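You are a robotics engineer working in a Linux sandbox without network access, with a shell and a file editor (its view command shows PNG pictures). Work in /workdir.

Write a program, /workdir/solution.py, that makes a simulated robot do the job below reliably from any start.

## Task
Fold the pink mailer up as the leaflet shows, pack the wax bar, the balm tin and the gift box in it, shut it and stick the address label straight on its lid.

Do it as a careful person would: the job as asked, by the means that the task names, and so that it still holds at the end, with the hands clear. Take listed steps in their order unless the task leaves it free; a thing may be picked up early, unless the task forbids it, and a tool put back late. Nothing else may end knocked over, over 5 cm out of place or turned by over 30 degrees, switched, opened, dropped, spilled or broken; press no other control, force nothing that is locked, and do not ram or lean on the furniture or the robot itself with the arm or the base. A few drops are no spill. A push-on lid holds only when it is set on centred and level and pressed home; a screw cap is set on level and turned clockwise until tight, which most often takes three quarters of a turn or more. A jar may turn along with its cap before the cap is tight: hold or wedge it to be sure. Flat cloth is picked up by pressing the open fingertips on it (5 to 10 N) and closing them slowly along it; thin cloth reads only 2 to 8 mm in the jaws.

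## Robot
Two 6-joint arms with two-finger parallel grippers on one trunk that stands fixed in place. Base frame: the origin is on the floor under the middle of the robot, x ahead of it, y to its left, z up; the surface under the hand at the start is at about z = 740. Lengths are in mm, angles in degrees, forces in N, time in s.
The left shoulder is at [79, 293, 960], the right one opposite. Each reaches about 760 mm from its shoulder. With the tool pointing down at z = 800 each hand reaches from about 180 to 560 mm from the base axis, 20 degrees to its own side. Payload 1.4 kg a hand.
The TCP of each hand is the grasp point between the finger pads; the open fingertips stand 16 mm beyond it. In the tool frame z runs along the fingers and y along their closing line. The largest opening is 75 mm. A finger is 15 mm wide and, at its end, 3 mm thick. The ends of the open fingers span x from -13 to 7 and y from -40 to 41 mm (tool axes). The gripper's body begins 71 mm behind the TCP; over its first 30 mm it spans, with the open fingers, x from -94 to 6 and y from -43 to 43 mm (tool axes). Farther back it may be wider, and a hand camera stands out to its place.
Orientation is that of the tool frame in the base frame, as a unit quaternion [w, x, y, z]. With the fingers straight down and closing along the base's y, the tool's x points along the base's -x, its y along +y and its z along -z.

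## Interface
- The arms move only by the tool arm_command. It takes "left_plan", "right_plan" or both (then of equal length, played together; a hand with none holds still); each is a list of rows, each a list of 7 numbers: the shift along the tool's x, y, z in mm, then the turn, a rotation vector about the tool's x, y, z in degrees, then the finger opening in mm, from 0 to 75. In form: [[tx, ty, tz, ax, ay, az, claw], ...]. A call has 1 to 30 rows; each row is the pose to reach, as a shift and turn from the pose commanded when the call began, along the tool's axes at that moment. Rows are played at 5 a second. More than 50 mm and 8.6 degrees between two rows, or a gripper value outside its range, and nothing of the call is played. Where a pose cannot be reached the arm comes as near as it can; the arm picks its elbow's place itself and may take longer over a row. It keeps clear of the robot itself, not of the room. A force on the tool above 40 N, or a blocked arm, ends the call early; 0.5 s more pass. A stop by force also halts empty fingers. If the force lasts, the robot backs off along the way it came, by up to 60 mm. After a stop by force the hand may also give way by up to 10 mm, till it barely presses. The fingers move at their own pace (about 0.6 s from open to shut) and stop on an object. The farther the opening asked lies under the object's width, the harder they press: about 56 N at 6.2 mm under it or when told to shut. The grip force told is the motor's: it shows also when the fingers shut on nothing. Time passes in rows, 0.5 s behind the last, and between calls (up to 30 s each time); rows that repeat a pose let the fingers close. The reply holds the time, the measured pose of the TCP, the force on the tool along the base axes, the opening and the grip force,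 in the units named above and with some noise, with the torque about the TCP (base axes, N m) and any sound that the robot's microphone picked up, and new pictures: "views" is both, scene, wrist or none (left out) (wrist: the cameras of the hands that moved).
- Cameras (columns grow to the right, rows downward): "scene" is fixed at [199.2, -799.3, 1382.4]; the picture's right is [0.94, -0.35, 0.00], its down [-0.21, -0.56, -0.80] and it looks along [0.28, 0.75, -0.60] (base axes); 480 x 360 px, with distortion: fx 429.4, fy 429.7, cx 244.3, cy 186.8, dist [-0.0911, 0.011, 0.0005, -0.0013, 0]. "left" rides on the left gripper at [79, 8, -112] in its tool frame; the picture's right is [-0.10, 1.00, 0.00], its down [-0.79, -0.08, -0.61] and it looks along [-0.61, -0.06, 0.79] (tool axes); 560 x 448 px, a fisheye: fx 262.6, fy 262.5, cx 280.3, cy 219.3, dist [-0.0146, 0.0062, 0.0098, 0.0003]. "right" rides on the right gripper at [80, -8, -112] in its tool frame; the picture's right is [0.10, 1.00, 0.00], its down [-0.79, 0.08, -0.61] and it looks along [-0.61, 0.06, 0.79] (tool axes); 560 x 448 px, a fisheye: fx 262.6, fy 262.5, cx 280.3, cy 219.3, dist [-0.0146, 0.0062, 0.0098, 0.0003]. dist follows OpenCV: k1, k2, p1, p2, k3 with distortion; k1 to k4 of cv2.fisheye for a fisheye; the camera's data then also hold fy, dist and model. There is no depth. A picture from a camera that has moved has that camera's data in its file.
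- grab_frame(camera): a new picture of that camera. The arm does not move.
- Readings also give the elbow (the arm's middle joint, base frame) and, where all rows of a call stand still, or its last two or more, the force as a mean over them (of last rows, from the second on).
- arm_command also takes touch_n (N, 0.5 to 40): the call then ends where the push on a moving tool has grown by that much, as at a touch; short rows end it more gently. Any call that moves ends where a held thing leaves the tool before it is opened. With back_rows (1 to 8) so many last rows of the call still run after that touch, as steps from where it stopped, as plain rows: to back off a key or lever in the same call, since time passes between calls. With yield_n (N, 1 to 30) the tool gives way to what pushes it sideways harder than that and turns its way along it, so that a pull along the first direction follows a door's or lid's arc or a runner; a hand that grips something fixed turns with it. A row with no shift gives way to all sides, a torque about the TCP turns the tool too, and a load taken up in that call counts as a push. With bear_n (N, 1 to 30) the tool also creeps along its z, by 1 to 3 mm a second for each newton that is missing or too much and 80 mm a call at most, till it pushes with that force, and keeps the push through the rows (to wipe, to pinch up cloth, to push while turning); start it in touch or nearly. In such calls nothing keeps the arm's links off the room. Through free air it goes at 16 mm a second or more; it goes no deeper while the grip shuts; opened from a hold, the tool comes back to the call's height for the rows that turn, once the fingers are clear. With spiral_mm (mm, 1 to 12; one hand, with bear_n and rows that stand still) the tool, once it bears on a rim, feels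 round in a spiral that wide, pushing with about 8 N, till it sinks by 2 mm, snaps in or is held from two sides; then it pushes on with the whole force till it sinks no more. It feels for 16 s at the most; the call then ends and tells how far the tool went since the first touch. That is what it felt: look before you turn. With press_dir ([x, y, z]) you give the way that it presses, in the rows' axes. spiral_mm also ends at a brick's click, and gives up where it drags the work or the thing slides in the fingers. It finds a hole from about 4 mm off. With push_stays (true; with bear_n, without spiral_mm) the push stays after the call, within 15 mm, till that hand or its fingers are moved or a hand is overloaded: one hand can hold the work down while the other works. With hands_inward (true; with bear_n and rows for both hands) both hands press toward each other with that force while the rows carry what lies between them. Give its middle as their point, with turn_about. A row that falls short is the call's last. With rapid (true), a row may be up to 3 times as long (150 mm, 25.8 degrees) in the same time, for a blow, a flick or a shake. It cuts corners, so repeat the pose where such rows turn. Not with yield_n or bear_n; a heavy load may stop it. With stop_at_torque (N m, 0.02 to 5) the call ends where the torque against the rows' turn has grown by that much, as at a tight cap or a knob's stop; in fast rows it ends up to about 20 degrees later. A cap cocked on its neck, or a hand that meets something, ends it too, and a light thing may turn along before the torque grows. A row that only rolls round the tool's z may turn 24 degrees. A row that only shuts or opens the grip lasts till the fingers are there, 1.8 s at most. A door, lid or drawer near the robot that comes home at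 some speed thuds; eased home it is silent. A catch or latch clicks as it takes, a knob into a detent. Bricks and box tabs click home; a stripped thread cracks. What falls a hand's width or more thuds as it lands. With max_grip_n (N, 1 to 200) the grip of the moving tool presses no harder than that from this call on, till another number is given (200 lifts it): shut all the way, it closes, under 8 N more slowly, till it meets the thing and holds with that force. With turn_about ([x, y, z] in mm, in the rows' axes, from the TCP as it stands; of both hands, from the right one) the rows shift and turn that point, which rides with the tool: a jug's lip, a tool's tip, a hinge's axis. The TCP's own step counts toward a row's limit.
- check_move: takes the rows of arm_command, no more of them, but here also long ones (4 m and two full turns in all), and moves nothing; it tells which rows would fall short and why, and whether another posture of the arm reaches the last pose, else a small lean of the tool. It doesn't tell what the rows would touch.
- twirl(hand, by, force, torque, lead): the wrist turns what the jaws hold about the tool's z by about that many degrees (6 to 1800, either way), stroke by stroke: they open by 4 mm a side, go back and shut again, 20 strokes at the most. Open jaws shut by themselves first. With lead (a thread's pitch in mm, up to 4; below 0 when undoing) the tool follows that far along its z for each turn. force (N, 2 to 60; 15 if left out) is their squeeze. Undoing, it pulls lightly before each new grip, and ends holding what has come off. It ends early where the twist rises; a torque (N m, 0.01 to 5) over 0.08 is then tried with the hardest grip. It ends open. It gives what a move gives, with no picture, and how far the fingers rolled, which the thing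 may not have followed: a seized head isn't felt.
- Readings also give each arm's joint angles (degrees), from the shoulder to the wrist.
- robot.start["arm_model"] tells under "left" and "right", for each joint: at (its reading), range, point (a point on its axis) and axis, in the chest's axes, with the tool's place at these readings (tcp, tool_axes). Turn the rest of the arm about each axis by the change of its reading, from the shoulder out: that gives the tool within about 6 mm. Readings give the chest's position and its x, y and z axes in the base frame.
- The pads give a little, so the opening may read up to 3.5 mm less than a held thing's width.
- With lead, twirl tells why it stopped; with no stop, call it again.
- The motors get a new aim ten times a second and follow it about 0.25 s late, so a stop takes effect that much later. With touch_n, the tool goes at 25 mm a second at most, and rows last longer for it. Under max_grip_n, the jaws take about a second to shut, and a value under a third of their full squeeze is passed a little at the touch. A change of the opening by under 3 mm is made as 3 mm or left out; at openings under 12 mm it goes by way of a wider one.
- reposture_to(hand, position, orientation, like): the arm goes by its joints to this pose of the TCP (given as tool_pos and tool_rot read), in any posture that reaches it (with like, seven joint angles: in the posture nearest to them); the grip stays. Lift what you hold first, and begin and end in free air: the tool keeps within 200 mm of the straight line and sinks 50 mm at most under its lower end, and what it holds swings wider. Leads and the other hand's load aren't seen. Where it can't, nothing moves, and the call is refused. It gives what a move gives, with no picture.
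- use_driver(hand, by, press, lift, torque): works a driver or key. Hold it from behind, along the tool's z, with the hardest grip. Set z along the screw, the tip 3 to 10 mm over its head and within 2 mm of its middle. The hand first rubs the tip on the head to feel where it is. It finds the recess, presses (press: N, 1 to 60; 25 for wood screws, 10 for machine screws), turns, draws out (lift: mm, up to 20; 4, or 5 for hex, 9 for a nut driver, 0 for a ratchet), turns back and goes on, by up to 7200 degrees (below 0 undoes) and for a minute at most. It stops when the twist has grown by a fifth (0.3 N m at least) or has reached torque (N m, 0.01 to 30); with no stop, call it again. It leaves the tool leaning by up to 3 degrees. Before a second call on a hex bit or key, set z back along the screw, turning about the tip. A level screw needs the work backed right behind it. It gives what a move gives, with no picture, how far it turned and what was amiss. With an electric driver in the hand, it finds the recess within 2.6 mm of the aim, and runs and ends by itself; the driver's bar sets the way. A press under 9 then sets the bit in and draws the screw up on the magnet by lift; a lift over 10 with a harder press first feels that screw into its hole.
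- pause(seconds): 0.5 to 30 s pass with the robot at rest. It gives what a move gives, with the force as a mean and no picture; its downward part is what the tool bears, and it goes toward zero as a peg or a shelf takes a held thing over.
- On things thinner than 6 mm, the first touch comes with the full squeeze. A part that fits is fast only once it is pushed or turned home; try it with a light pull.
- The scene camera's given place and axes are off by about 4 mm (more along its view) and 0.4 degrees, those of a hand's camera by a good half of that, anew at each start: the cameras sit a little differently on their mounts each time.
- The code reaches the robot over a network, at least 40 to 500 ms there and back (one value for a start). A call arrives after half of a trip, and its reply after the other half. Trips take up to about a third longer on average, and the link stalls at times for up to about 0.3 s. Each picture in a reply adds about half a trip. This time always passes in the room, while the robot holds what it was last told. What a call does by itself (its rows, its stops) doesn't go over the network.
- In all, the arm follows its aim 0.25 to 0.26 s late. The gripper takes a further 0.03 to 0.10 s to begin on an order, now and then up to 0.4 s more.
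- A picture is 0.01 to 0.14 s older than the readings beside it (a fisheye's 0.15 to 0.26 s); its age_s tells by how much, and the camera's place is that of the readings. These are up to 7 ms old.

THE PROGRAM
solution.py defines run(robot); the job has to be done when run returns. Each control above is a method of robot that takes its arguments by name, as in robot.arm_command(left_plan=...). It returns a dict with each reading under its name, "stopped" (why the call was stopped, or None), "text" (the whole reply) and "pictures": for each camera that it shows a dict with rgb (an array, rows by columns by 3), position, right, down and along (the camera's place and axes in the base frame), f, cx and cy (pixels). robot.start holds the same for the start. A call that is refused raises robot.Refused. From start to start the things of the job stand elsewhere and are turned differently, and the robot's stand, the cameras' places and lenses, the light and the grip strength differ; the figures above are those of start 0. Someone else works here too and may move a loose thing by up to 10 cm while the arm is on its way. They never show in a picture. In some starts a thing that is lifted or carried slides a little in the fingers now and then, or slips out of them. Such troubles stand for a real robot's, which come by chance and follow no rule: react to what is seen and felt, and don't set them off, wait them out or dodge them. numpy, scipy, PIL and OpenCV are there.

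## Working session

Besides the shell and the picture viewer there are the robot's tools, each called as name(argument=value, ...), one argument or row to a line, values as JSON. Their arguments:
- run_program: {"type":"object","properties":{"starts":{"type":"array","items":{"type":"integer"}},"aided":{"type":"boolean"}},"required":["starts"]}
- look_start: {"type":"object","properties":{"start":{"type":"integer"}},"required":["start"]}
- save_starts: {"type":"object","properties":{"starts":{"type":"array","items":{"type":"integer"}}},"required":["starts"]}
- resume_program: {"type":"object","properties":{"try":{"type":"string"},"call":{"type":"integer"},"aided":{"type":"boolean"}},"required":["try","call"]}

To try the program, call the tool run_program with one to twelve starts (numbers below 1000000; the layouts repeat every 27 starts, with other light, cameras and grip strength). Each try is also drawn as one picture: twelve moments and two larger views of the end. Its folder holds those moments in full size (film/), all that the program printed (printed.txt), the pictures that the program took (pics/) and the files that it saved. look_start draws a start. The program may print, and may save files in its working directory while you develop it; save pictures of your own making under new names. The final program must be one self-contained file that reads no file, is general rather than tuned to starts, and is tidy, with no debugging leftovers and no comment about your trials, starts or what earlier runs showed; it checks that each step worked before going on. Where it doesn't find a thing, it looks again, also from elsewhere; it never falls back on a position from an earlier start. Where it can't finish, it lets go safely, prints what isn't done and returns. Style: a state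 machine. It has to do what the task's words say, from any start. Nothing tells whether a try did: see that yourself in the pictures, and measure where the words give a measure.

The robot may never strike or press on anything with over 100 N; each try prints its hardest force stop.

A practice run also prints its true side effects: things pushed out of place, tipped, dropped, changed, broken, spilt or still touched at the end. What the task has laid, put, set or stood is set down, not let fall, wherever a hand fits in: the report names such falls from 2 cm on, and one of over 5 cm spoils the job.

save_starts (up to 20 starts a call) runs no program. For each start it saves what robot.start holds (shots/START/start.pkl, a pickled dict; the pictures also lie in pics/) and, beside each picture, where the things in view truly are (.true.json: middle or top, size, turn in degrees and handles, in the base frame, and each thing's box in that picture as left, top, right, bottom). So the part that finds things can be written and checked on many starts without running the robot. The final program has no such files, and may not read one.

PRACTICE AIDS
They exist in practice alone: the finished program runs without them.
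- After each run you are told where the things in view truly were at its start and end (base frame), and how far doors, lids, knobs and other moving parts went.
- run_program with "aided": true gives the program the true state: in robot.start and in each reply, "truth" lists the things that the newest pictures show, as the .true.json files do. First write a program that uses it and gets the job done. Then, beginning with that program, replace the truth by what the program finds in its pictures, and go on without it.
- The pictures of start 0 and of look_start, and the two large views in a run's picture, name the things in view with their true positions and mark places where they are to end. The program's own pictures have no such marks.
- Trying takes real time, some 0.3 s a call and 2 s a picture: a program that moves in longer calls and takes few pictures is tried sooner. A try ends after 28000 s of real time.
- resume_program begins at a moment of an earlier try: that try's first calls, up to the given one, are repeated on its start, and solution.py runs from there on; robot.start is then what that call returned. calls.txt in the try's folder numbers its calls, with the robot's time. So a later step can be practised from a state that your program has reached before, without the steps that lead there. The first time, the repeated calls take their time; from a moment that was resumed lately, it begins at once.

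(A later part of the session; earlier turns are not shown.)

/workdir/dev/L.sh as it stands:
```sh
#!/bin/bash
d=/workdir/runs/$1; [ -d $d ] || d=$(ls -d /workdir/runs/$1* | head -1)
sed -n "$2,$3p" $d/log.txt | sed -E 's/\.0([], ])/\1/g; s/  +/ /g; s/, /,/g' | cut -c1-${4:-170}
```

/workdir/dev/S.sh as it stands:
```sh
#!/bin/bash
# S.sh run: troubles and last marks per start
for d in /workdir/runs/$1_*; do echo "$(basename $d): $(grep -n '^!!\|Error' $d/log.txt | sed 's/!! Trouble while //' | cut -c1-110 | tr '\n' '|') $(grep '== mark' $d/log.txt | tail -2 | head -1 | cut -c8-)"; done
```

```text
truly, at the start (base frame, mm): pink mailer middle [426.0, -121.0, 741.0], turned -109.0 degrees; wax bar middle [521.0, 218.0, 753.0], turned -119.0 degrees; pink mailer inside top [430.0, -123.0, 743.0], turned -109.0 degrees; balm tin middle [442.0, 256.0, 753.0], turned -108.0 degrees; gift box middle [601.0, 180.0, 753.0], turned -112.0 degrees; address label middle [473.0, -466.0, 815.0], turned -75.0 degrees; pink mailer right front ear middle [306.0, -203.0, 741.0], turned to -0.0 degrees (shut 90.0, open 0.0); pink mailer front wall middle [342.0, -93.0, 741.0], turned to 0.0 degrees (shut 90.0, open 0.0); pink mailer right outer wall middle [386.0, -241.0, 741.0], turned to -0.0 degrees (shut 90.0, open 0.0); pink mailer right wall top middle [375.0, -275.0, 741.0], turned to 0.0 degrees (shut 90.0, open 0.0); pink mailer right inner wall middle [363.0, -308.0, 741.0], turned to 0.0 degrees (shut 90.0, open 0.0); pink mailer left front ear middle [379.0, 16.0, 741.0], turned to -0.0 degrees (shut 90.0, open 0.0); pink mailer right back ear middle [473.0, -258.0, 741.0], turned to 0.0 degrees (shut 90.0, open 0.0); pink mailer back wall middle [511.0, -150.0,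 741.0], turned to -0.0 degrees (shut 90.0, open 0.0); pink mailer left outer wall middle [466.0, -2.0, 741.0], turned to -0.0 degrees (shut 90.0, open 0.0); pink mailer left wall top middle [477.0, 32.0, 741.0], turned to 0.0 degrees (shut 90.0, open 0.0)
truly, at the end (base frame, mm): address label middle [428.0, -27.0, 806.0], turned -75.0 degrees; pink mailer right wall top middle [445.0, -92.0, 807.0], turned to 89.0 degrees (shut 90.0, open 0.0); pink mailer left wall top middle [400.0, 83.0, 807.0], turned to 90.4 degrees (shut 90.0, open 0.0); pink mailer right lid wing middle [444.0, -84.0, 780.0], turned to 89.1 degrees (shut 90.0, open 0.0); pink mailer right outer wall middle [446.0, -95.0, 774.0], turned to 89.6 degrees (shut 90.0, open 0.0); pink mailer left lid wing middle [403.0, 76.0, 780.0], turned to 89.1 degrees (shut 90.0, open 0.0); pink mailer left outer wall middle [399.0, 86.0, 774.0], turned to 89.6 degrees (shut 90.0, open 0.0); pink mailer right inner wall middle [444.0, -88.0, 775.0], turned to 90.4 degrees (shut 90.0, open 0.0); pink mailer left inner wall middle [401.0, 79.0, 774.0], turned to 89.0 degrees (shut 90.0, open 0.0); pink mailer lid middle [423.0, -4.0, 804.0], turned to 91.3 degrees (shut 90.0, open 0.0); pink mailer front wall middle [367.0, -19.0, 774.0], turned to 89.3 degrees (shut 90.0, open 0.0); pink mailer back wall middle [477.0, 9.0, 774.0], turned to 91.1 degrees (shut 90.0, open 0.0); order tray middle [521.0, 218.0, 744.0], turned -116.0 degrees; label feeder middle [510.0, -456.0, 777.0], turned -75.0 degrees; mailer leaflet middle [868.0, -148.0, 873.0], turned -103.0 degrees
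truly, parts that move: pink mailer right front ear turns from 90 (shut) to 0 (open) degrees: -0 at the start, -27.9 to 140.8 on the way, 89.5 at the end; pink mailer front wall turns from 90 (shut) to 0 (open) degrees: 0 at the start, 0 to 147.1 on the way, 89.3 at the end; pink mailer right outer wall turns from 90 (shut) to 0 (open) degrees: -0 at the start, -0 to 95.7 on the way, 89.6 at the end; pink mailer right wall top turns from 90 (shut) to 0 (open) degrees: 0 at the start, 0 to 98.8 on the way, 89 at the end; pink mailer right inner wall turns from 90 (shut) to 0 (open) degrees: 0 at the start, 0 to 106.3 on the way, 90.4 at the end; pink mailer left front ear turns from 90 (shut) to 0 (open) degrees: -0 at the start, -27.9 to 148.8 on the way, 89.5 at the end; pink mailer right back ear turns from 90 (shut) to 0 (open) degrees: 0 at the start, 0 to 146.2 on the way, 89.5 at the end; pink mailer back wall turns from 90 (shut) to 0 (open) degrees: -0 at the start, -0 to 91.2 on the way, 91.1 at the end

start 3031: the program ran to its end; ended at 1478 s after 542 calls; force stops 0; side effects: none; picture: runs/151_start3031/film.png
truly, at the start (base frame, mm): pink mailer middle [448.0, -64.0, 741.0], turned -74.0 degrees; wax bar middle [529.0, 263.0, 753.0], turned -89.0 degrees; pink mailer inside top [452.0, -63.0, 743.0], turned -74.0 degrees; balm tin middle [441.0, 257.0, 753.0], turned -78.0 degrees; gift box middle [616.0, 270.0, 753.0], turned -82.0 degrees; address label middle [515.0, -437.0, 815.0], turned -79.0 degrees; pink mailer front wall middle [363.0, -88.0, 741.0], turned to 0.0 degrees (shut 90.0, open 0.0); pink mailer right front ear middle [395.0, -199.0, 741.0], turned to -0.0 degrees (shut 90.0, open 0.0); pink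 mailer left front ear middle [333.0, 23.0, 741.0], turned to -0.0 degrees (shut 90.0, open 0.0); pink mailer right outer wall middle [482.0, -186.0, 741.0], turned to -0.0 degrees (shut 90.0, open 0.0); pink mailer right wall top middle [492.0, -220.0, 741.0], turned to 0.0 degrees (shut 90.0, open 0.0); pink mailer right inner wall middle [502.0, -254.0, 741.0], turned to 0.0 degrees (shut 90.0, open 0.0); pink mailer left outer wall middle [414.0, 57.0, 741.0], turned to -0.0 degrees (shut 90.0, open 0.0); pink mailer back wall middle [534.0, -40.0, 741.0], turned to -0.0 degrees (shut 90.0, open 0.0); pink mailer left wall top middle [404.0, 91.0, 741.0], turned to 0.0 degrees (shut 90.0, open 0.0); pink mailer right back ear middle [564.0, -151.0, 741.0], turned to 0.0 degrees (shut 90.0, open 0.0)
truly, at the end (base frame, mm): address label middle [430.0, -32.0, 806.0], turned -75.0 degrees; pink mailer left wall top middle [395.0, 75.0, 807.0], turned to 88.5 degrees (shut 90.0, open 0.0); pink mailer right wall top middle [441.0, -99.0, 807.0], turned to 89.6 degrees (shut 90.0, open 0.0); pink mailer left lid wing middle [398.0, 68.0, 780.0], turned to 89.1 degrees (shut 90.0, open 0.0); pink mailer right lid wing middle [440.0, -91.0, 780.0], turned to 89.1 degrees (shut 90.0, open 0.0); pink mailer left outer wall middle [394.0, 79.0, 774.0], turned to 89.6 degrees (shut 90.0, open 0.0); pink mailer right outer wall middle [442.0, -102.0, 774.0], turned to 89.6 degrees (shut 90.0, open 0.0); pink mailer left inner wall middle [396.0, 72.0, 775.0], turned to 90.8 degrees (shut 90.0, open 0.0); pink mailer right inner wall middle [440.0, -95.0, 775.0], turned to 89.8 degrees (shut 90.0, open 0.0); pink mailer lid middle [418.0, -12.0, 804.0], turned to 91.3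 degrees (shut 90.0, open 0.0); pink mailer front wall middle [363.0, -26.0, 774.0], turned to 89.3 degrees (shut 90.0, open 0.0); order tray middle [529.0, 263.0, 744.0], turned -86.0 degrees; label feeder middle [552.0, -430.0, 777.0], turned -79.0 degrees
truly, parts that move: pink mailer front wall turns from 90 (shut) to 0 (open) degrees: 0 at the start, 0 to 147.2 on the way, 89.3 at the end; pink mailer right front ear turns from 90 (shut) to 0 (open) degrees: -0 at the start, -28.2 to 138 on the way, 89.5 at the end; pink mailer left front ear turns from 90 (shut) to 0 (open) degrees: -0 at the start, -28.2 to 148.1 on the way, 89.5 at the end; pink mailer right outer wall turns from 90 (shut) to 0 (open) degrees: -0 at the start, -0 to 95.6 on the way, 89.6 at the end; pink mailer right wall top turns from 90 (shut) to 0 (open) degrees: 0 at the start, 0 to 98.4 on the way, 89.6 at the end; pink mailer right inner wall turns from 90 (shut) to 0 (open) degrees: 0 at the start, 0 to 98.8 on the way, 89.8 at the end; pink mailer left outer wall turns from 90 (shut) to 0 (open) degrees: -0 at the start, -0 to 95.3 on the way, 89.6 at the end; pink mailer back wall turns from 90 (shut) to 0 (open) degrees: -0 at the start, -0 to 91.2 on the way, 91.1 at the end

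start 3033: the program ran to its end; ended at 1295 s after 496 calls; force stops 0; side effects: none; picture: runs/151_start3033/film.png
truly, at the start (base frame, mm): pink mailer middle [339.0, 42.0, 741.0], turned -107.0 degrees; wax bar middle [400.0, 388.0, 753.0], turned -87.0 degrees; pink mailer inside top [342.0, 41.0, 743.0], turned -107.0 degrees; balm tin middle [313.0, 378.0, 753.0], turned -76.0 degrees; gift box middle [488.0, 397.0, 753.0], turned -80.0 degrees; address label middle [394.0, -275.0, 815.0], turned -64.0 degrees; pink mailer front wall middle [254.0, 68.0, 741.0], turned to 0.0 degrees (shut 90.0, open 0.0); pink mailer right front ear middle [222.0, -43.0, 741.0], turned to -0.0 degrees (shut 90.0, open 0.0); pink mailer right outer wall middle [302.0, -78.0, 741.0], turned to -0.0 degrees (shut 90.0, open 0.0); pink mailer right wall top middle [292.0, -113.0, 741.0], turned to 0.0 degrees (shut 90.0, open 0.0); pink mailer back wall middle [424.0, 17.0, 741.0], turned to -0.0 degrees (shut 90.0, open 0.0); pink mailer right inner wall middle [282.0, -147.0, 741.0], turned to 0.0 degrees (shut 90.0, open 0.0); pink mailer left front ear middle [288.0, 178.0, 741.0], turned to -0.0 degrees (shut 90.0, open 0.0); pink mailer right back ear middle [389.0, -93.0, 741.0], turned to 0.0 degrees (shut 90.0, open 0.0); pink mailer left outer wall middle [375.0, 163.0, 741.0], turned to -0.0 degrees (shut 90.0, open 0.0); order tray middle [400.0, 388.0, 744.0], turned -84.0 degrees
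truly, at the end (base frame, mm): pink mailer middle [428.0, 63.0, 741.0], turned -92.0 degrees; wax bar middle [435.0, 60.0, 752.0], turned 0.0 degrees; pink mailer inside top [432.0, 63.0, 743.0], turned -92.0 degrees; balm tin middle [421.0, 109.0, 752.0], turned -143.0 degrees; gift box middle [424.0, 12.0, 752.0], turned 179.0 degrees; address label middle [394.0, -275.0, 815.0], turned -64.0 degrees; pink mailer right lid wing middle [456.0, -23.0, 861.0], turned to 82.2 degrees (shut 90.0, open 0.0); pink mailer left lid wing middle [462.0, 146.0, 861.0], turned to 86.4 degrees (shut 90.0, open 0.0); pink mailer tuck flap middle [480.0, 62.0, 945.0], turned to 0.3 degrees (shut 90.0, open 0.0); pink mailer left wall top middle [431.0, 154.0, 807.0], turned to 90.0 degrees (shut 90.0, open 0.0); pink mailer right wall top middle [425.0, -27.0, 806.0], turned to 91.4 degrees (shut 90.0, open 0.0); label feeder middle [428.0, -259.0, 777.0], turned -64.0 degrees; pink mailer left outer wall middle [432.0, 157.0, 774.0], turned to 89.6 degrees (shut 90.0, open 0.0); pink mailer right outer wall middle [425.0, -30.0, 774.0], turned to 89.6 degrees (shut 90.0, open 0.0); pink mailer left inner wall middle [431.0, 150.0, 775.0], turned to 89.4 degrees (shut 90.0, open 0.0); pink mailer right inner wall middle [425.0, -23.0, 774.0], turned to 88.0 degrees (shut 90.0, open 0.0)
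truly, parts that move: pink mailer front wall turns from 90 (shut) to 0 (open) degrees: 0 at the start, 0 to 148.5 on the way, 89.4 at the end; pink mailer right front ear turns from 90 (shut) to 0 (open) degrees: -0 at the start, -33.6 to 141 on the way, 89.5 at the end; pink mailer right outer wall turns from 90 (shut) to 0 (open) degrees: -0 at the start, -0 to 95 on the way, 89.6 at the end; pink mailer right wall top turns from 90 (shut) to 0 (open) degrees: 0 at the start, 0 to 98.2 on the way, 91.4 at the end; pink mailer back wall turns from 90 (shut) to 0 (open) degrees: -0 at the start, -0.2 to 90.6 on the way, 90.5 at the end; pink mailer right inner wall turns from 90 (shut) to 0 (open) degrees: 0 at the start, -0.1 to 109.3 on the way, 88 at the end; pink mailer left front ear turns from 90 (shut) to 0 (open) degrees: -0 at the start, -33.6 to 145.8 on the way, 89.5 at the end; pink mailer right back ear turns from 90 (shut) to 0 (open) degrees: 0 at the start, 0 to 142.9 on the way, 89.5 at the end

start 3034: the program ran to its end; ended at 383 s after 157 calls; force stops 0; side effects: none; picture: runs/151_start3034/film.png
truly, at the start (base frame, mm): pink mailer middle [384.0, -99.0, 741.0], turned -93.0 degrees; wax bar middle [452.0, 234.0, 753.0], turned -87.0 degrees; pink mailer inside top [388.0, -99.0, 743.0], turned -93.0 degrees; balm tin middle [364.0, 225.0, 753.0], turned -76.0 degrees; gift box middle [539.0, 242.0, 753.0], turned -80.0 degrees; address label middle [437.0, -414.0, 815.0], turned -97.0 degrees; pink mailer right front ear middle [291.0, -209.0, 741.0], turned to -0.0 degrees (shut 90.0, open 0.0); pink mailer front wall middle [296.0, -94.0, 741.0], turned to 0.0 degrees (shut 90.0, open 0.0); pink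 mailer right outer wall middle [378.0, -225.0, 741.0], turned to -0.0 degrees (shut 90.0, open 0.0); pink mailer right wall top middle [376.0, -260.0, 741.0], turned to 0.0 degrees (shut 90.0, open 0.0); pink mailer right inner wall middle [374.0, -296.0, 741.0], turned to 0.0 degrees (shut 90.0, open 0.0); pink mailer left inner wall middle [394.0, 98.0, 741.0], turned to 0.0 degrees (shut 90.0, open 0.0); pink mailer left front ear middle [303.0, 21.0, 741.0], turned to -0.0 degrees (shut 90.0, open 0.0); pink mailer left wall top middle [393.0, 63.0, 741.0], turned to 0.0 degrees (shut 90.0, open 0.0); pink mailer right back ear middle [466.0, -218.0, 741.0], turned to 0.0 degrees (shut 90.0, open 0.0); pink mailer back wall middle [473.0, -104.0, 741.0], turned to -0.0 degrees (shut 90.0, open 0.0)
truly, at the end (base frame, mm): pink mailer middle [424.0, -82.0, 742.0], turned -88.0 degrees; wax bar middle [452.0, 234.0, 753.0], turned -87.0 degrees; pink mailer inside top [428.0, -82.0, 743.0], turned -88.0 degrees; balm tin middle [364.0, 225.0, 753.0], turned -76.0 degrees; gift box middle [539.0, 242.0, 753.0], turned -80.0 degrees; address label middle [437.0, -414.0, 815.0], turned -97.0 degrees; pink mailer left back ear middle [508.0, 35.0, 742.0], turned to 0.1 degrees (shut 90.0, open 0.0); pink mailer left outer wall middle [420.0, 44.0, 742.0], turned to 0.0 degrees (shut 90.0, open 0.0); pink mailer left wall top middle [419.0, 79.0, 742.0], turned to 0.1 degrees (shut 90.0, open 0.0); pink mailer left front ear middle [355.0, 29.0, 772.0], turned to -18.3 degrees (shut 90.0, open 0.0); pink mailer left inner wall middle [418.0, 115.0, 742.0], turned to -0.0 degrees (shut 90.0, open 0.0); pink mailer left lid wing middle [598.0, 29.0, 742.0], turned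 to 0.0 degrees (shut 90.0, open 0.0); pink mailer back wall middle [514.0, -79.0, 741.0], turned to -0.0 degrees (shut 90.0, open 0.0); pink mailer front wall middle [367.0, -84.0, 774.0], turned to 87.6 degrees (shut 90.0, open 0.0); pink mailer lid middle [601.0, -77.0, 742.0], turned to 0.0 degrees (shut 90.0, open 0.0); order tray middle [452.0, 234.0, 744.0], turned -84.0 degrees
truly, parts that move: pink mailer right front ear turns from 90 (shut) to 0 (open) degrees: -0 at the start, -40.9 to 3.5 on the way, 3.5 at the end; pink mailer front wall turns from 90 (shut) to 0 (open) degrees: 0 at the start, 0 to 150.4 on the way, 87.6 at the end; pink mailer right outer wall turns from 90 (shut) to 0 (open) degrees: -0 at the start, -0 to 0.1 on the way, -0 at the end; pink mailer right wall top turns from 90 (shut) to 0 (open) degrees: 0 at the start, 0 to 0.1 on the way, 0.1 at the end; pink mailer right inner wall turns from 90 (shut) to 0 (open) degrees: 0 at the start, 0 to 0 on the way, -0 at the end; pink mailer left inner wall turns from 90 (shut) to 0 (open) degrees: 0 at the start, 0 to 0 on the way, -0 at the end; pink mailer left front ear turns from 90 (shut) to 0 (open) degrees: -0 at the start, -40.9 to -0 on the way, -18.3 at the end; pink mailer left wall top turns from 90 (shut) to 0 (open) degrees: 0 at the start, 0 to 0.1 on the way, 0.1 at the end

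start 3036: the program ran to its end; ended at 1462 s after 542 calls; force stops 0; side effects: none; picture: runs/151_start3036/film.png
truly, at the start (base frame, mm): pink mailer middle [387.0, -116.0, 741.0], turned -66.0 degrees; wax bar middle [465.0, 270.0, 753.0], turned -109.0 degrees; pink mailer inside top [390.0, -114.0, 743.0], turned -66.0 degrees; balm tin middle [381.0, 294.0, 753.0], turned -98.0 degrees; gift box middle [550.0, 246.0, 753.0], turned -102.0 degrees; address label middle [467.0, -447.0, 815.0], turned -81.0 degrees; label feeder middle [504.0, -441.0, 777.0], turned -81.0 degrees; pink mailer right front ear middle [354.0, -257.0, 741.0], turned to -0.0 degrees (shut 90.0, open 0.0); pink mailer right inner wall middle [468.0, -296.0, 741.0], turned to 0.0 degrees (shut 90.0, open 0.0); orange t-shirt middle [611.0, -619.0, 770.0], its own corners (two of the hem, then the upper outer ends) [[623.0, -651.0, 749.0], [629.0, -625.0, 741.0], [698.0, -561.0, 741.0], [512.0, -646.0, 742.0]], the middle of its top edge [595.0, -576.0, 742.0], 22% lying open; pink mailer right wall top middle [454.0, -263.0, 741.0], turned to 0.0 degrees (shut 90.0, open 0.0); order tray middle [465.0, 270.0, 744.0], turned -106.0 degrees; pink mailer right outer wall middle [439.0, -231.0, 741.0], turned to -0.0 degrees (shut 90.0, open 0.0); pink mailer front wall middle [306.0, -153.0, 741.0], turned to 0.0 degrees (shut 90.0, open 0.0); pink mailer right back ear middle [514.0, -185.0, 741.0], turned to 0.0 degrees (shut 90.0, open 0.0)
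truly, at the end (base frame, mm): address label middle [432.0, -35.0, 806.0], turned -91.0 degrees; pink mailer left wall top middle [430.0, 81.0, 807.0], turned to 88.6 degrees (shut 90.0, open 0.0); pink mailer right wall top middle [428.0, -100.0, 807.0], turned to 90.3 degrees (shut 90.0, open 0.0); pink mailer left lid wing middle [431.0, 73.0, 780.0], turned to 89.1 degrees (shut 90.0, open 0.0); pink mailer left outer wall middle [430.0, 84.0, 774.0], turned to 89.6 degrees (shut 90.0, open 0.0); pink mailer left inner wall middle [430.0, 77.0, 775.0], turned to 90.8 degrees (shut 90.0, open 0.0); pink mailer right lid wing middle [430.0, -92.0, 780.0], turned to 89.1 degrees (shut 90.0, open 0.0); pink mailer right outer wall middle [428.0, -103.0, 774.0], turned to 89.6 degrees (shut 90.0, open 0.0); pink mailer right inner wall middle [428.0, -96.0, 775.0], turned to 89.1 degrees (shut 90.0, open 0.0); pink mailer lid middle [429.0, -10.0, 804.0], turned to 91.3 degrees (shut 90.0, open 0.0); pink mailer front wall middle [372.0, -9.0, 774.0], turned to 89.3 degrees (shut 90.0, open 0.0); order tray middle [465.0, 270.0, 744.0], turned -106.0 degrees; label feeder middle [504.0, -441.0, 777.0], turned -81.0 degrees; mailer leaflet middle [806.0, -115.0, 873.0], turned -86.0 degrees
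truly, parts that move: pink mailer right front ear turns from 90 (shut) to 0 (open) degrees: -0 at the start, -30.3 to 141.9 on the way, 89.5 at the end; pink mailer right inner wall turns from 90 (shut) to 0 (open) degrees: 0 at the start, 0 to 108.2 on the way, 89.1 at the end; pink mailer right wall top turns from 90 (shut) to 0 (open) degrees: 0 at the start, 0 to 98.2 on the way, 90.3 at the end; pink mailer right outer wall turns from 90 (shut) to 0 (open) degrees: -0 at the start, -0 to 95.7 on the way, 89.6 at the end; pink mailer front wall turns from 90 (shut) to 0 (open) degrees: 0 at the start, 0 to 147.7 on the way, 89.3 at the end; pink mailer right back ear turns from 90 (shut) to 0 (open) degrees: 0 at the start, 0 to 142.9 on the way, 89.5 at the end; pink mailer left inner wall turns from 90 (shut) to 0 (open) degrees: 0 at the start, 0 to 109.8 on the way, 90.8 at the end; pink mailer left wall top turns from 90 (shut) to 0 (open) degrees: 0 at the start, 0 to 98 on the way, 88.6 at the end

start 3041: the program ran to its end; ended at 1309 s after 583 calls; force stops 0; side effects: none; picture: runs/151_start3041/film.png
truly, at the start (base frame, mm): pink mailer middle [418.0, 46.0, 741.0], turned -76.0 degrees; wax bar middle [534.0, 371.0, 753.0], turned -95.0 degrees; pink mailer inside top [421.0, 47.0, 743.0], turned -76.0 degrees; balm tin middle [446.0, 373.0, 753.0], turned -84.0 degrees; gift box middle [622.0, 368.0, 753.0], turned -88.0 degrees; address label middle [515.0, -244.0, 815.0], turned -120.0 degrees; label feeder middle [548.0, -263.0, 777.0], turned -120.0 degrees; pink mailer right inner wall middle [464.0, -146.0, 741.0], turned to 0.0 degrees (shut 90.0, open 0.0); pink mailer right front ear middle [359.0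, -87.0, 741.0], turned to -0.0 degrees (shut 90.0, open 0.0); pink mailer right wall top middle [456.0, -112.0, 741.0], turned to 0.0 degrees (shut 90.0, open 0.0); orange t-shirt middle [661.0, -469.0, 770.0], its own corners (two of the hem, then the upper outer ends) [[673.0, -501.0, 749.0], [679.0, -475.0, 741.0], [748.0, -411.0, 741.0], [562.0, -496.0, 742.0]], the middle of its top edge [645.0, -426.0, 742.0], 22% lying open; pink mailer right outer wall middle [447.0, -77.0, 741.0], turned to -0.0 degrees (shut 90.0, open 0.0); order tray middle [534.0, 371.0, 744.0], turned -92.0 degrees; pink mailer left inner wall middle [371.0, 237.0, 741.0], turned to 0.0 degrees (shut 90.0, open 0.0)
truly, at the end (base frame, mm): address label middle [423.0, 4.0, 806.0], turned -92.0 degrees; pink mailer left wall top middle [418.0, 122.0, 807.0], turned to 90.1 degrees (shut 90.0, open 0.0); pink mailer right wall top middle [416.0, -59.0, 806.0], turned to 91.1 degrees (shut 90.0, open 0.0); pink mailer left lid wing middle [419.0, 114.0, 780.0], turned to 89.1 degrees (shut 90.0, open 0.0); pink mailer left outer wall middle [418.0, 125.0, 774.0], turned to 89.6 degrees (shut 90.0, open 0.0); pink mailer right outer wall middle [416.0, -62.0, 774.0], turned to 89.6 degrees (shut 90.0, open 0.0); pink mailer right lid wing middle [417.0, -51.0, 780.0], turned to 89.1 degrees (shut 90.0, open 0.0); pink mailer left inner wall middle [418.0, 118.0, 775.0], turned to 89.3 degrees (shut 90.0, open 0.0); pink mailer right inner wall middle [416.0, -55.0, 774.0], turned to 88.3 degrees (shut 90.0, open 0.0); pink mailer lid middle [417.0, 32.0, 804.0], turned to 91.3 degrees (shut 90.0, open 0.0); pink mailer front wall middle [360.0, 32.0, 774.0], turned to 89.3 degrees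 (shut 90.0, open 0.0); label feeder middle [548.0, -263.0, 777.0], turned -120.0 degrees; order tray middle [534.0, 371.0, 744.0], turned -92.0 degrees
truly, parts that move: pink mailer right inner wall turns from 90 (shut) to 0 (open) degrees: 0 at the start, 0 to 109.4 on the way, 88.3 at the end; pink mailer right front ear turns from 90 (shut) to 0 (open) degrees: -0 at the start, -27.9 to 142.2 on the way, 89.5 at the end; pink mailer right wall top turns from 90 (shut) to 0 (open) degrees: 0 at the start, 0 to 98.3 on the way, 91.1 at the end; pink mailer right outer wall turns from 90 (shut) to 0 (open) degrees: -0 at the start, -0 to 95.7 on the way, 89.6 at the end; pink mailer left inner wall turns from 90 (shut) to 0 (open) degrees: 0 at the start, 0 to 99 on the way, 89.3 at the end; pink mailer front wall turns from 90 (shut) to 0 (open) degrees: 0 at the start, 0 to 147.2 on the way, 89.3 at the end; pink mailer right back ear turns from 90 (shut) to 0 (open) degrees: 0 at the start, 0 to 144 on the way, 89.5 at the end; pink mailer left front ear turns from 90 (shut) to 0 (open) degrees: -0 at the start, -27.9 to 146.6 on the way, 89.5 at the end

start 3043: the program ran to its end; ended at 1217 s after 542 calls; force stops 1, the hardest at 40 N; side effects: none; picture: runs/151_start3043/film.png
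truly, at the start (base frame, mm): pink mailer middle [387.0, 24.0, 741.0], turned -104.0 degrees; wax bar middle [463.0, 353.0, 753.0], turned -96.0 degrees; pink mailer inside top [391.0, 23.0, 743.0], turned -104.0 degrees; balm tin middle [376.0, 357.0, 753.0], turned -85.0 degrees; gift box middle [551.0, 349.0, 753.0], turned -89.0 degrees; address label middle [465.0, -332.0, 815.0], turned -106.0 degrees; pink mailer right front ear middle [274.0, -67.0, 741.0], turned to -0.0 degrees (shut 90.0, open 0.0); pink mailer right outer wall middle [357.0, -98.0, 741.0], turned to -0.0 degrees (shut 90.0, open 0.0); pink mailer right wall top middle [348.0, -133.0, 741.0], turned to 0.0 degrees (shut 90.0, open 0.0); pink mailer front wall middle [300.0, 45.0, 741.0], turned to 0.0 degrees (shut 90.0, open 0.0); pink mailer right inner wall middle [340.0, -168.0, 741.0], turned to 0.0 degrees (shut 90.0, open 0.0); pink mailer right back ear middle [445.0, -108.0, 741.0], turned to 0.0 degrees (shut 90.0, open 0.0); pink mailer back wall middle [473.0, 3.0, 741.0], turned to -0.0 degrees (shut 90.0, open 0.0); pink mailer left front ear middle [329.0, 156.0, 741.0], turned to -0.0 degrees (shut 90.0, open 0.0); pink mailer left outer wall middle [416.0, 146.0, 741.0], turned to -0.0 degrees (shut 90.0, open 0.0); pink mailer right lid wing middle [533.0, -121.0, 741.0], turned to 0.0 degrees (shut 90.0, open 0.0)
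truly, at the end (base frame, mm): address label middle [426.0, -24.0, 806.0], turned -94.0 degrees; pink mailer left wall top middle [432.0, 88.0, 806.0], turned to 90.5 degrees (shut 90.0, open 0.0); pink mailer right wall top middle [418.0, -92.0, 807.0], turned to 88.0 degrees (shut 90.0, open 0.0); pink mailer left lid wing middle [432.0, 80.0, 780.0], turned to 89.1 degrees (shut 90.0, open 0.0); pink mailer left outer wall middle [432.0, 91.0, 774.0], turned to 89.6 degrees (shut 90.0, open 0.0); pink mailer right lid wing middle [420.0, -84.0, 780.0], turned to 89.1 degrees (shut 90.0, open 0.0); pink mailer right outer wall middle [418.0, -95.0, 774.0], turned to 89.6 degrees (shut 90.0, open 0.0); pink mailer left inner wall middle [431.0, 84.0, 774.0], turned to 88.9 degrees (shut 90.0, open 0.0); pink mailer right inner wall middle [419.0, -88.0, 775.0], turned to 91.4 degrees (shut 90.0, open 0.0); pink mailer lid middle [426.0, -2.0, 804.0], turned to 91.5 degrees (shut 90.0, open 0.0); pink mailer front wall middle [368.0, 2.0, 774.0], turned to 89.4 degrees (shut 90.0, open 0.0); label feeder middle [502.0, -343.0, 777.0], turned -106.0 degrees; order tray middle [463.0, 353.0, 744.0], turned -93.0 degrees
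truly, parts that move: pink mailer right front ear turns from 90 (shut) to 0 (open) degrees: -0 at the start, -23.3 to 141.6 on the way, 89.5 at the end; pink mailer right outer wall turns from 90 (shut) to 0 (open) degrees: -0 at the start, -0 to 95.8 on the way, 89.6 at the end; pink mailer right wall top turns from 90 (shut) to 0 (open) degrees: 0 at the start, 0 to 99.1 on the way, 88 at the end; pink mailer front wall turns from 90 (shut) to 0 (open) degrees: 0 at the start, 0 to 145 on the way, 89.4 at the end; pink mailer right inner wall turns from 90 (shut) to 0 (open) degrees: 0 at the start, 0 to 108.3 on the way, 91.4 at the end; pink mailer right back ear turns from 90 (shut) to 0 (open) degrees: 0 at the start, 0 to 145.1 on the way, 89.5 at the end; pink mailer back wall turns from 90 (shut) to 0 (open) degrees: -0 at the start, -0 to 91.2 on the way, 90.9 at the end; pink mailer left front ear turns from 90 (shut) to 0 (open) degrees: -0 at the start, -23.3 to 149.2 on the way, 89.5 at the end

start 3044: the program ran to its end; ended at 1339 s after 591 calls; force stops 0; side effects: none; picture: runs/151_start3044/film.png
truly, at the start (base frame, mm): pink mailer middle [387.0, 71.0, 741.0], turned -92.0 degrees; wax bar middle [432.0, 408.0, 753.0], turned -81.0 degrees; pink mailer inside top [391.0, 71.0, 743.0], turned -92.0 degrees; balm tin middle [346.0, 390.0, 753.0], turned -70.0 degrees; gift box middle [518.0, 426.0, 753.0], turned -74.0 degrees; address label middle [430.0, -255.0, 815.0], turned -113.0 degrees; label feeder middle [466.0, -270.0, 777.0], turned -113.0 degrees; pink mailer left inner wall middle [393.0, 268.0, 741.0], turned to 0.0 degrees (shut 90.0, open 0.0); order tray middle [432.0, 408.0, 744.0],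 turned -78.0 degrees; pink mailer left wall top middle [392.0, 233.0, 741.0], turned to 0.0 degrees (shut 90.0, open 0.0); pink mailer left front ear middle [303.0, 189.0, 741.0], turned to -0.0 degrees (shut 90.0, open 0.0); pink mailer left outer wall middle [391.0, 197.0, 741.0], turned to -0.0 degrees (shut 90.0, open 0.0); pink mailer right inner wall middle [380.0, -126.0, 741.0], turned to 0.0 degrees (shut 90.0, open 0.0); pink mailer left back ear middle [478.0, 183.0, 741.0], turned to 0.0 degrees (shut 90.0, open 0.0); pink mailer right wall top middle [381.0, -91.0, 741.0], turned to 0.0 degrees (shut 90.0, open 0.0); pink mailer front wall middle [298.0, 74.0, 741.0], turned to 0.0 degrees (shut 90.0, open 0.0)
truly, at the end (base frame, mm): address label middle [415.0, 2.0, 806.0], turned -91.0 degrees; pink mailer right wall top middle [414.0, -65.0, 807.0], turned to 89.7 degrees (shut 90.0, open 0.0); pink mailer left wall top middle [418.0, 116.0, 807.0], turned to 89.5 degrees (shut 90.0, open 0.0); pink mailer left outer wall middle [418.0, 119.0, 774.0], turned to 89.6 degrees (shut 90.0, open 0.0); pink mailer right lid wing middle [416.0, -57.0, 780.0], turned to 89.1 degrees (shut 90.0, open 0.0); pink mailer left lid wing middle [419.0, 107.0, 780.0], turned to 90.2 degrees (shut 90.0, open 0.0); pink mailer right outer wall middle [414.0, -68.0, 774.0], turned to 89.6 degrees (shut 90.0, open 0.0); pink mailer left inner wall middle [418.0, 112.0, 775.0], turned to 89.8 degrees (shut 90.0, open 0.0); pink mailer right inner wall middle [415.0, -61.0, 775.0], turned to 89.7 degrees (shut 90.0, open 0.0); pink mailer lid middle [417.0, 26.0, 804.0], turned to 91.3 degrees (shut 90.0, open 0.0); label feeder middle [466.0, -269.0, 777.0], turned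 -113.0 degrees; pink mailer front wall middle [359.0, 27.0, 774.0], turned to 89.3 degrees (shut 90.0, open 0.0); order tray middle [432.0, 408.0, 744.0], turned -78.0 degrees; orange t-shirt middle [611.0, -469.0, 770.0], its own corners (two of the hem, then the upper outer ends) [[623.0, -501.0, 749.0], [629.0, -475.0, 741.0], [698.0, -411.0, 741.0], [512.0, -496.0, 742.0]], the middle of its top edge [595.0, -426.0, 742.0], 22% lying open
truly, parts that move: pink mailer left inner wall turns from 90 (shut) to 0 (open) degrees: 0 at the start, 0 to 103.6 on the way, 89.8 at the end; pink mailer left wall top turns from 90 (shut) to 0 (open) degrees: 0 at the start, 0 to 98.3 on the way, 89.5 at the end; pink mailer left front ear turns from 90 (shut) to 0 (open) degrees: -0 at the start, -25.1 to 145.3 on the way, 89.5 at the end; pink mailer left outer wall turns from 90 (shut) to 0 (open) degrees: -0 at the start, -0 to 94.8 on the way, 89.6 at the end; pink mailer right inner wall turns from 90 (shut) to 0 (open) degrees: 0 at the start, 0 to 98.7 on the way, 89.7 at the end; pink mailer left back ear turns from 90 (shut) to 0 (open) degrees: 0 at the start, 0 to 140.8 on the way, 89.5 at the end; pink mailer right wall top turns from 90 (shut) to 0 (open) degrees: 0 at the start, 0 to 98.2 on the way, 89.7 at the end; pink mailer front wall turns from 90 (shut) to 0 (open) degrees: 0 at the start, 0 to 145.6 on the way, 89.3 at the end

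start 3045: the program ran to its end; ended at 1229 s after 531 calls; force stops 0; side effects: none; picture: runs/151_start3045/film.png
truly, at the start (base frame, mm): pink mailer middle [406.0, -129.0, 741.0], turned -68.0 degrees; wax bar middle [484.0, 183.0, 753.0], turned -118.0 degrees; pink mailer inside top [410.0, -127.0, 743.0], turned -68.0 degrees; balm tin middle [405.0, 221.0, 753.0], turned -107.0 degrees; gift box middle [563.0, 145.0, 753.0], turned -111.0 degrees; address label middle [448.0, -442.0, 815.0], turned -113.0 degrees; pink mailer front wall middle [324.0, -162.0, 741.0], turned to 0.0 degrees (shut 90.0, open 0.0); pink mailer right front ear middle [369.0, -268.0, 741.0], turned to -0.0 degrees (shut 90.0, open 0.0); pink mailer right outer wall middle [454.0, -245.0, 741.0], turned to -0.0 degrees (shut 90.0, open 0.0); pink mailer left front ear middle [281.0, -56.0, 741.0], turned to -0.0 degrees (shut 90.0, open 0.0); pink mailer back wall middle [488.0, -95.0, 741.0], turned to -0.0 degrees (shut 90.0, open 0.0); pink mailer right wall top middle [468.0, -278.0, 741.0], turned to 0.0 degrees (shut 90.0, open 0.0); pink mailer left outer wall middle [358.0, -12.0, 741.0], turned to -0.0 degrees (shut 90.0, open 0.0); pink mailer right back ear middle [531.0, -201.0, 741.0], turned to 0.0 degrees (shut 90.0, open 0.0); pink mailer right inner wall middle [481.0, -311.0, 741.0], turned to 0.0 degrees (shut 90.0, open 0.0); pink mailer left wall top middle [344.0, 21.0, 741.0], turned to 0.0 degrees (shut 90.0, open 0.0)
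truly, at the end (base frame, mm): address label middle [430.0, -51.0, 806.0], turned -89.0 degrees; pink mailer left wall top middle [423.0, 64.0, 806.0], turned to 90.5 degrees (shut 90.0, open 0.0); pink mailer right wall top middle [427.0, -117.0, 807.0], turned to 90.1 degrees (shut 90.0, open 0.0); pink mailer left lid wing middle [425.0, 56.0, 780.0], turned to 89.1 degrees (shut 90.0, open 0.0); pink mailer left outer wall middle [423.0, 67.0, 774.0], turned to 89.6 degrees (shut 90.0, open 0.0); pink mailer right lid wing middle [428.0, -109.0, 780.0], turned to 89.1 degrees (shut 90.0, open 0.0); pink mailer right outer wall middle [427.0, -120.0, 774.0], turned to 89.6 degrees (shut 90.0, open 0.0); pink mailer left inner wall middle [423.0, 60.0, 774.0], turned to 88.9 degrees (shut 90.0, open 0.0); pink mailer right inner wall middle [427.0, -113.0, 775.0], turned to 89.3 degrees (shut 90.0, open 0.0); pink mailer lid middle [426.0, -26.0, 804.0], turned to 91.3 degrees (shut 90.0, open 0.0); order tray middle [484.0, 183.0, 744.0], turned -115.0 degrees; pink mailer front wall middle [368.0, -28.0, 774.0], turned to 89.3 degrees (shut 90.0, open 0.0); label feeder middle [483.0, -457.0, 777.0], turned -113.0 degrees; mailer leaflet middle [820.0, -158.0, 873.0], turned -78.0 degrees
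truly, parts that move: pink mailer front wall turns from 90 (shut) to 0 (open) degrees: 0 at the start, 0 to 147.3 on the way, 89.3 at the end; pink mailer right front ear turns from 90 (shut) to 0 (open) degrees: -0 at the start, -28.5 to 146.1 on the way, 89.5 at the end; pink mailer right outer wall turns from 90 (shut) to 0 (open) degrees: -0 at the start, -0 to 94.8 on the way, 89.6 at the end; pink mailer left front ear turns from 90 (shut) to 0 (open) degrees: -0 at the start, -28.5 to 148.3 on the way, 89.5 at the end; pink mailer back wall turns from 90 (shut) to 0 (open) degrees: -0 at the start, -0 to 91.2 on the way, 91.1 at the end; pink mailer right wall top turns from 90 (shut) to 0 (open) degrees: 0 at the start, 0 to 98.8 on the way, 90.1 at the end; pink mailer left outer wall turns from 90 (shut) to 0 (open) degrees: -0 at the start, -0 to 95 on the way, 89.6 at the end; pink mailer right back ear turns from 90 (shut) to 0 (open) degrees: 0 at the start, 0 to 141.8 on the way, 89.5 at the end
```

```bash
cd /workdir && cp bak/final_149.py solution.py; dev/S.sh 151 | cut -c1-200; n=$(grep -n "mark raising_the_front_wall" runs/151_start3034/log.txt | head -1 | cut -d: -f1); dev/L.sh 151_start3034 $((n+8)) 200 210; n=$(grep -n "mark folding_the_wings" runs/151_start3033/log.txt | head -1 | cut -d: -f1); dev/L.sh 151_start3033 $n $((n+45)) 200
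```

```text
151_start3025: 38:folding the right ears: the right front ear stands at 0 degrees.|  None 584 t 1413.4
151_start3026:   None 538 t 1452.7
151_start3028: 17:raising the front wall: the front has slipped off the finger.|28:raising the front wall: the front has slipped off the finger.|144:packing: the wax bar has been moved.|  None 606 t 1
151_start3029: 37:folding the right ears: the right front ear stands at 8 degrees.|60:folding the left ears: the left front ear stands at 11 degrees.|147:packing: the arm was stopped: stopped in row 8
151_start3031:   None 542 t 1476.8
151_start3033: 45:folding the right ears: the right front ear stands at 12 degrees.|52:folding the right ears: the right front ear stands at 11 degrees.|59:folding the right ears: the right front ear 
151_start3034: 37:folding the right ears: the right front ear stands at 10 degrees.|44:folding the right ears: the right front ear stands at 0 degrees.|51:folding the right ears: the right front ear s
151_start3036: 37:folding the right ears: the right front ear stands at 9 degrees.|44:folding the right ears: the right front ear stands at 11 degrees.|51:folding the right ears: the right front ear s
151_start3041: 140:packing: the wax bar has been moved.|  None 583 t 1308.3
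151_start3043:   None 542 t 1217.1
151_start3044: 4:finding the mailer: the pictures of the blank do not agree.|9:finding the mailer: the pictures of the blank do not agree.|  None 591 t 1338.4
151_start3045:   None 531 t 1228.5
[84] ('front',146,np.float64(1.0)) front=143.2 LFE=-17 RFE=-17 | r (-3,-48,40) (2,1,11) F(-8,-1,12) w21
[86] peak front=147.5 LFE=-28 RFE=-28 | r (-2,-48,37) (3,2,8) F(-8,-1,13) w21
[92] seen (426,-82,2) [1.2 2. 0.2] sh1.00 front=85/85 LFE=-18/-18 RFE=-18/-18
[97] seen (425,-84,2) [0.6 0.4 0.2] sh1.00 
== mark folding_the_right_ears 97 t 201.8
 place [420. -82. 0. 18. 18.]
[102] seen (426,-82,2) [1.3 1.9 0.1] sh1.00 
[105] swept front=88.3 LFE=-18 RFE=2 | l (47,32,4) (-3,-1,-4) F(1,-1,25) w60 r (-36,-48,31) (-10,6,-3) F(1,0,0) w24
[111] seen (425,-83,2) [ 1.1 1.3 -0.1] sh1.00 front=90/88 RFE=10/2

!! Trouble while folding the right ears: the right front ear stands at 10 degrees.
[113] seen (425,-82,2) [ 0.8 1.5 -0.2] sh1.00 RFE=2/2
== mark folding_the_right_ears+ 113 t 242.1
 place [420. -82. 0. 18. 18.]
[115] swept | r (-35,-48,28) (-11,6,-4) F(2,0,-1) w24
[121] seen (426,-82,2) [ 1.4 1.4 -0.1] sh1.00 

!! Trouble while folding the right ears: the right front ear stands at 0 degrees.
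[123] seen (426,-83,2) [ 1.5 1.4 -0.1] sh1.00 
== mark folding_the_right_ears++ 123 t 273.5
 place [420. -82. 0. 18. 18.]
[125] swept | r (-33,-47,29) (-11,7,-3) F(1,0,-1) w24
[131] seen (426,-82,2) [ 1.6 1.4 -0.1] sh1.00 RFE=10/2

!! Trouble while folding the right ears: the right front ear stands at 10 degrees.
[133] seen (426,-82,1) [ 1.5 1.8 -0.3] sh1.00 RFE=2/2
== mark folding_the_right_ears+++ 133 t 305.0
 place [420. -82. 0. 18. 18.]
[135] swept | r (-35,-47,28) (-12,7,-4) F(1,1,0) w24
[141] seen (425,-82,2) [ 1.1 1.4 -0.1] sh1.00 

!! Trouble while folding the right ears: the right front ear stands at 1 degrees.
[143] seen (425,-82,2) [ 1.1 1.4 -0.1] sh1.00 
== mark folding_the_right_ears++++ 143 t 336.4
 place [420. -82. 0. 18. 18.]
[145] swept [425,-82,741] 2 0 front=87.6 |
[151] seen (425,-82,2) [ 0.6 1.5 -0.2] sh1.00 RFE=13/4

!! Trouble while folding the right ears: the right front ear stands at 13 degrees.
!! Not done: folding the right ears,and the steps after it.
== mark None 157 t 383.0
== mark end 157 t 383.0
real 530.14 cpu 33.59 pics 57
== mark folding_the_wings 448 t 1155.8
[451] seen (416,37,0) [-1.5 0.8 0.1] sh0.99 
 place [420. 38. 0. 18. 18.]
[454] astride [417,37,742] 0 0 LW=-2 | l (98,124,120) (-1,1,-5) F(-1,0,0) w20 r (99,-123,120) (-1,0,-4) F(0,0,1) w20
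 ! 455 stopped in row 7 (left hand): the held thing left the tool; the commanded pose is now the measured one
 ! 458 stopped in row 2 (right hand): the held thing left the tool; the commanded pose is now the measured one
[463] turned [422,41,741] -1 0 back=91.1 LW=59 RW=43 | l (15,108,129) (2,5,-2) F(1,0,-1) w3 r (16,-111,132) (-2,-2,0) F(0,-1,3) w2
 ware wax (8,-2,12) 0
 ware balm (-5,47,12) 0
 ware gift (-1,-50,12) 0
[465] turned [423,38,741] 0 0 LW=56 RW=57 | l (13,106,129) (0,3,-3) F(-1,1,0) w3 r (12,-106,130) (-1,-3,-1) F(1,0,1) w2
[471] seen (424,37,0) [-1. 0.3 -0. ] sh0.99 lid=2 LW=60/59 RW=59/59
== mark squaring_the_wings 471 t 1226.4
[475] ('steer',[0,-2,0],[-0,2,0]) [425,53,741] 1 0 back=90.6 lid=1 LW=129 RW=107 | l (34,54,138) (-1,-2,2) F(1,2,-1) w46 r (36,-56,137) (1,1,2) F(1,-3,1) w46
 ware balm (-8,48,12) 0
[476] ('steer',[0.1,-1.7,-0.1],[-0.1,1.9,-0.1]) [423,59,741] -2 0 LW=134 RW=118 | l (35,43,138) (0,-1,2) F(2,1,-1) w42 r (31,-42,135) (-4,2,-1) F(-2,-2,0) w43
[477] ('steer',[0,-1.5,-0.3],[0.2,1.5,-0]) [422,63,741] -3 0 LW=144 RW=128 | l (39,35,137) (1,0,1) F(0,3,1) w35 r (34,-32,135) (-4,3,-1) F(-3,-2,0) w37
 ware balm (-8,46,12) 0
[478] ('steer',[-0.1,-1.6,-0.4],[0.4,1,0.2]) [424,61,742] -4 0 LW=146 RW=140 | l (44,32,137) (3,0,1) F(-2,3,0) w34 r (39,-31,135) (-2,0,-1) F(-3,-2,1) w31
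[479] squeezed |
[484] seen (427,62,-2) [-1.5 -0.6 0.2] sh0.98 LW=86/86 RW=83/82
 (0,0,0) [(-7,'joint',5,9)]
 (0,0,80) [(-75,'joint',5,15)]

!! Trouble while squaring the wings: there is no room for the left hand.
[488] seen (428,63,-2) [-0.8 0.5 0.2] sh0.99 
== mark squaring_the_wings+ 488 t 1281.3
 (0,0,0) [(-9,'joint',5,8)]
 (0,0,80) [(-76,'joint',5,13)]

!! Trouble while squaring the wings: there is no room for the left hand.
[490] seen (428,63,-2) [-0.7 0.5 0.2] sh0.99 
== mark squaring_the_wings++ 490 t 1281.3
 (0,0,0) [(-9,'joint',5,8)]
 (0,0,80) [(-76,'joint',5,13)]

!! Trouble while squaring the wings: there is no room for the left hand.
[492] seen (428,63,-2) [-0.7 0.5 0.2] sh0.99 
== mark squaring_the_wings+++ 492 t 1281.3
 (0,0,0) [(-9,'joint',5,8)]
 (0,0,80) [(-76,'joint',5,13)]

!! Trouble while squaring the wings: there is no room for the left hand.
[494] seen (428,63,-2) [-0.7 0.5 0.2] sh0.99 
== mark squaring_the_wings++++ 494 t 1281.3
 (0,0,0) [(-9,'joint',5,8)]
```

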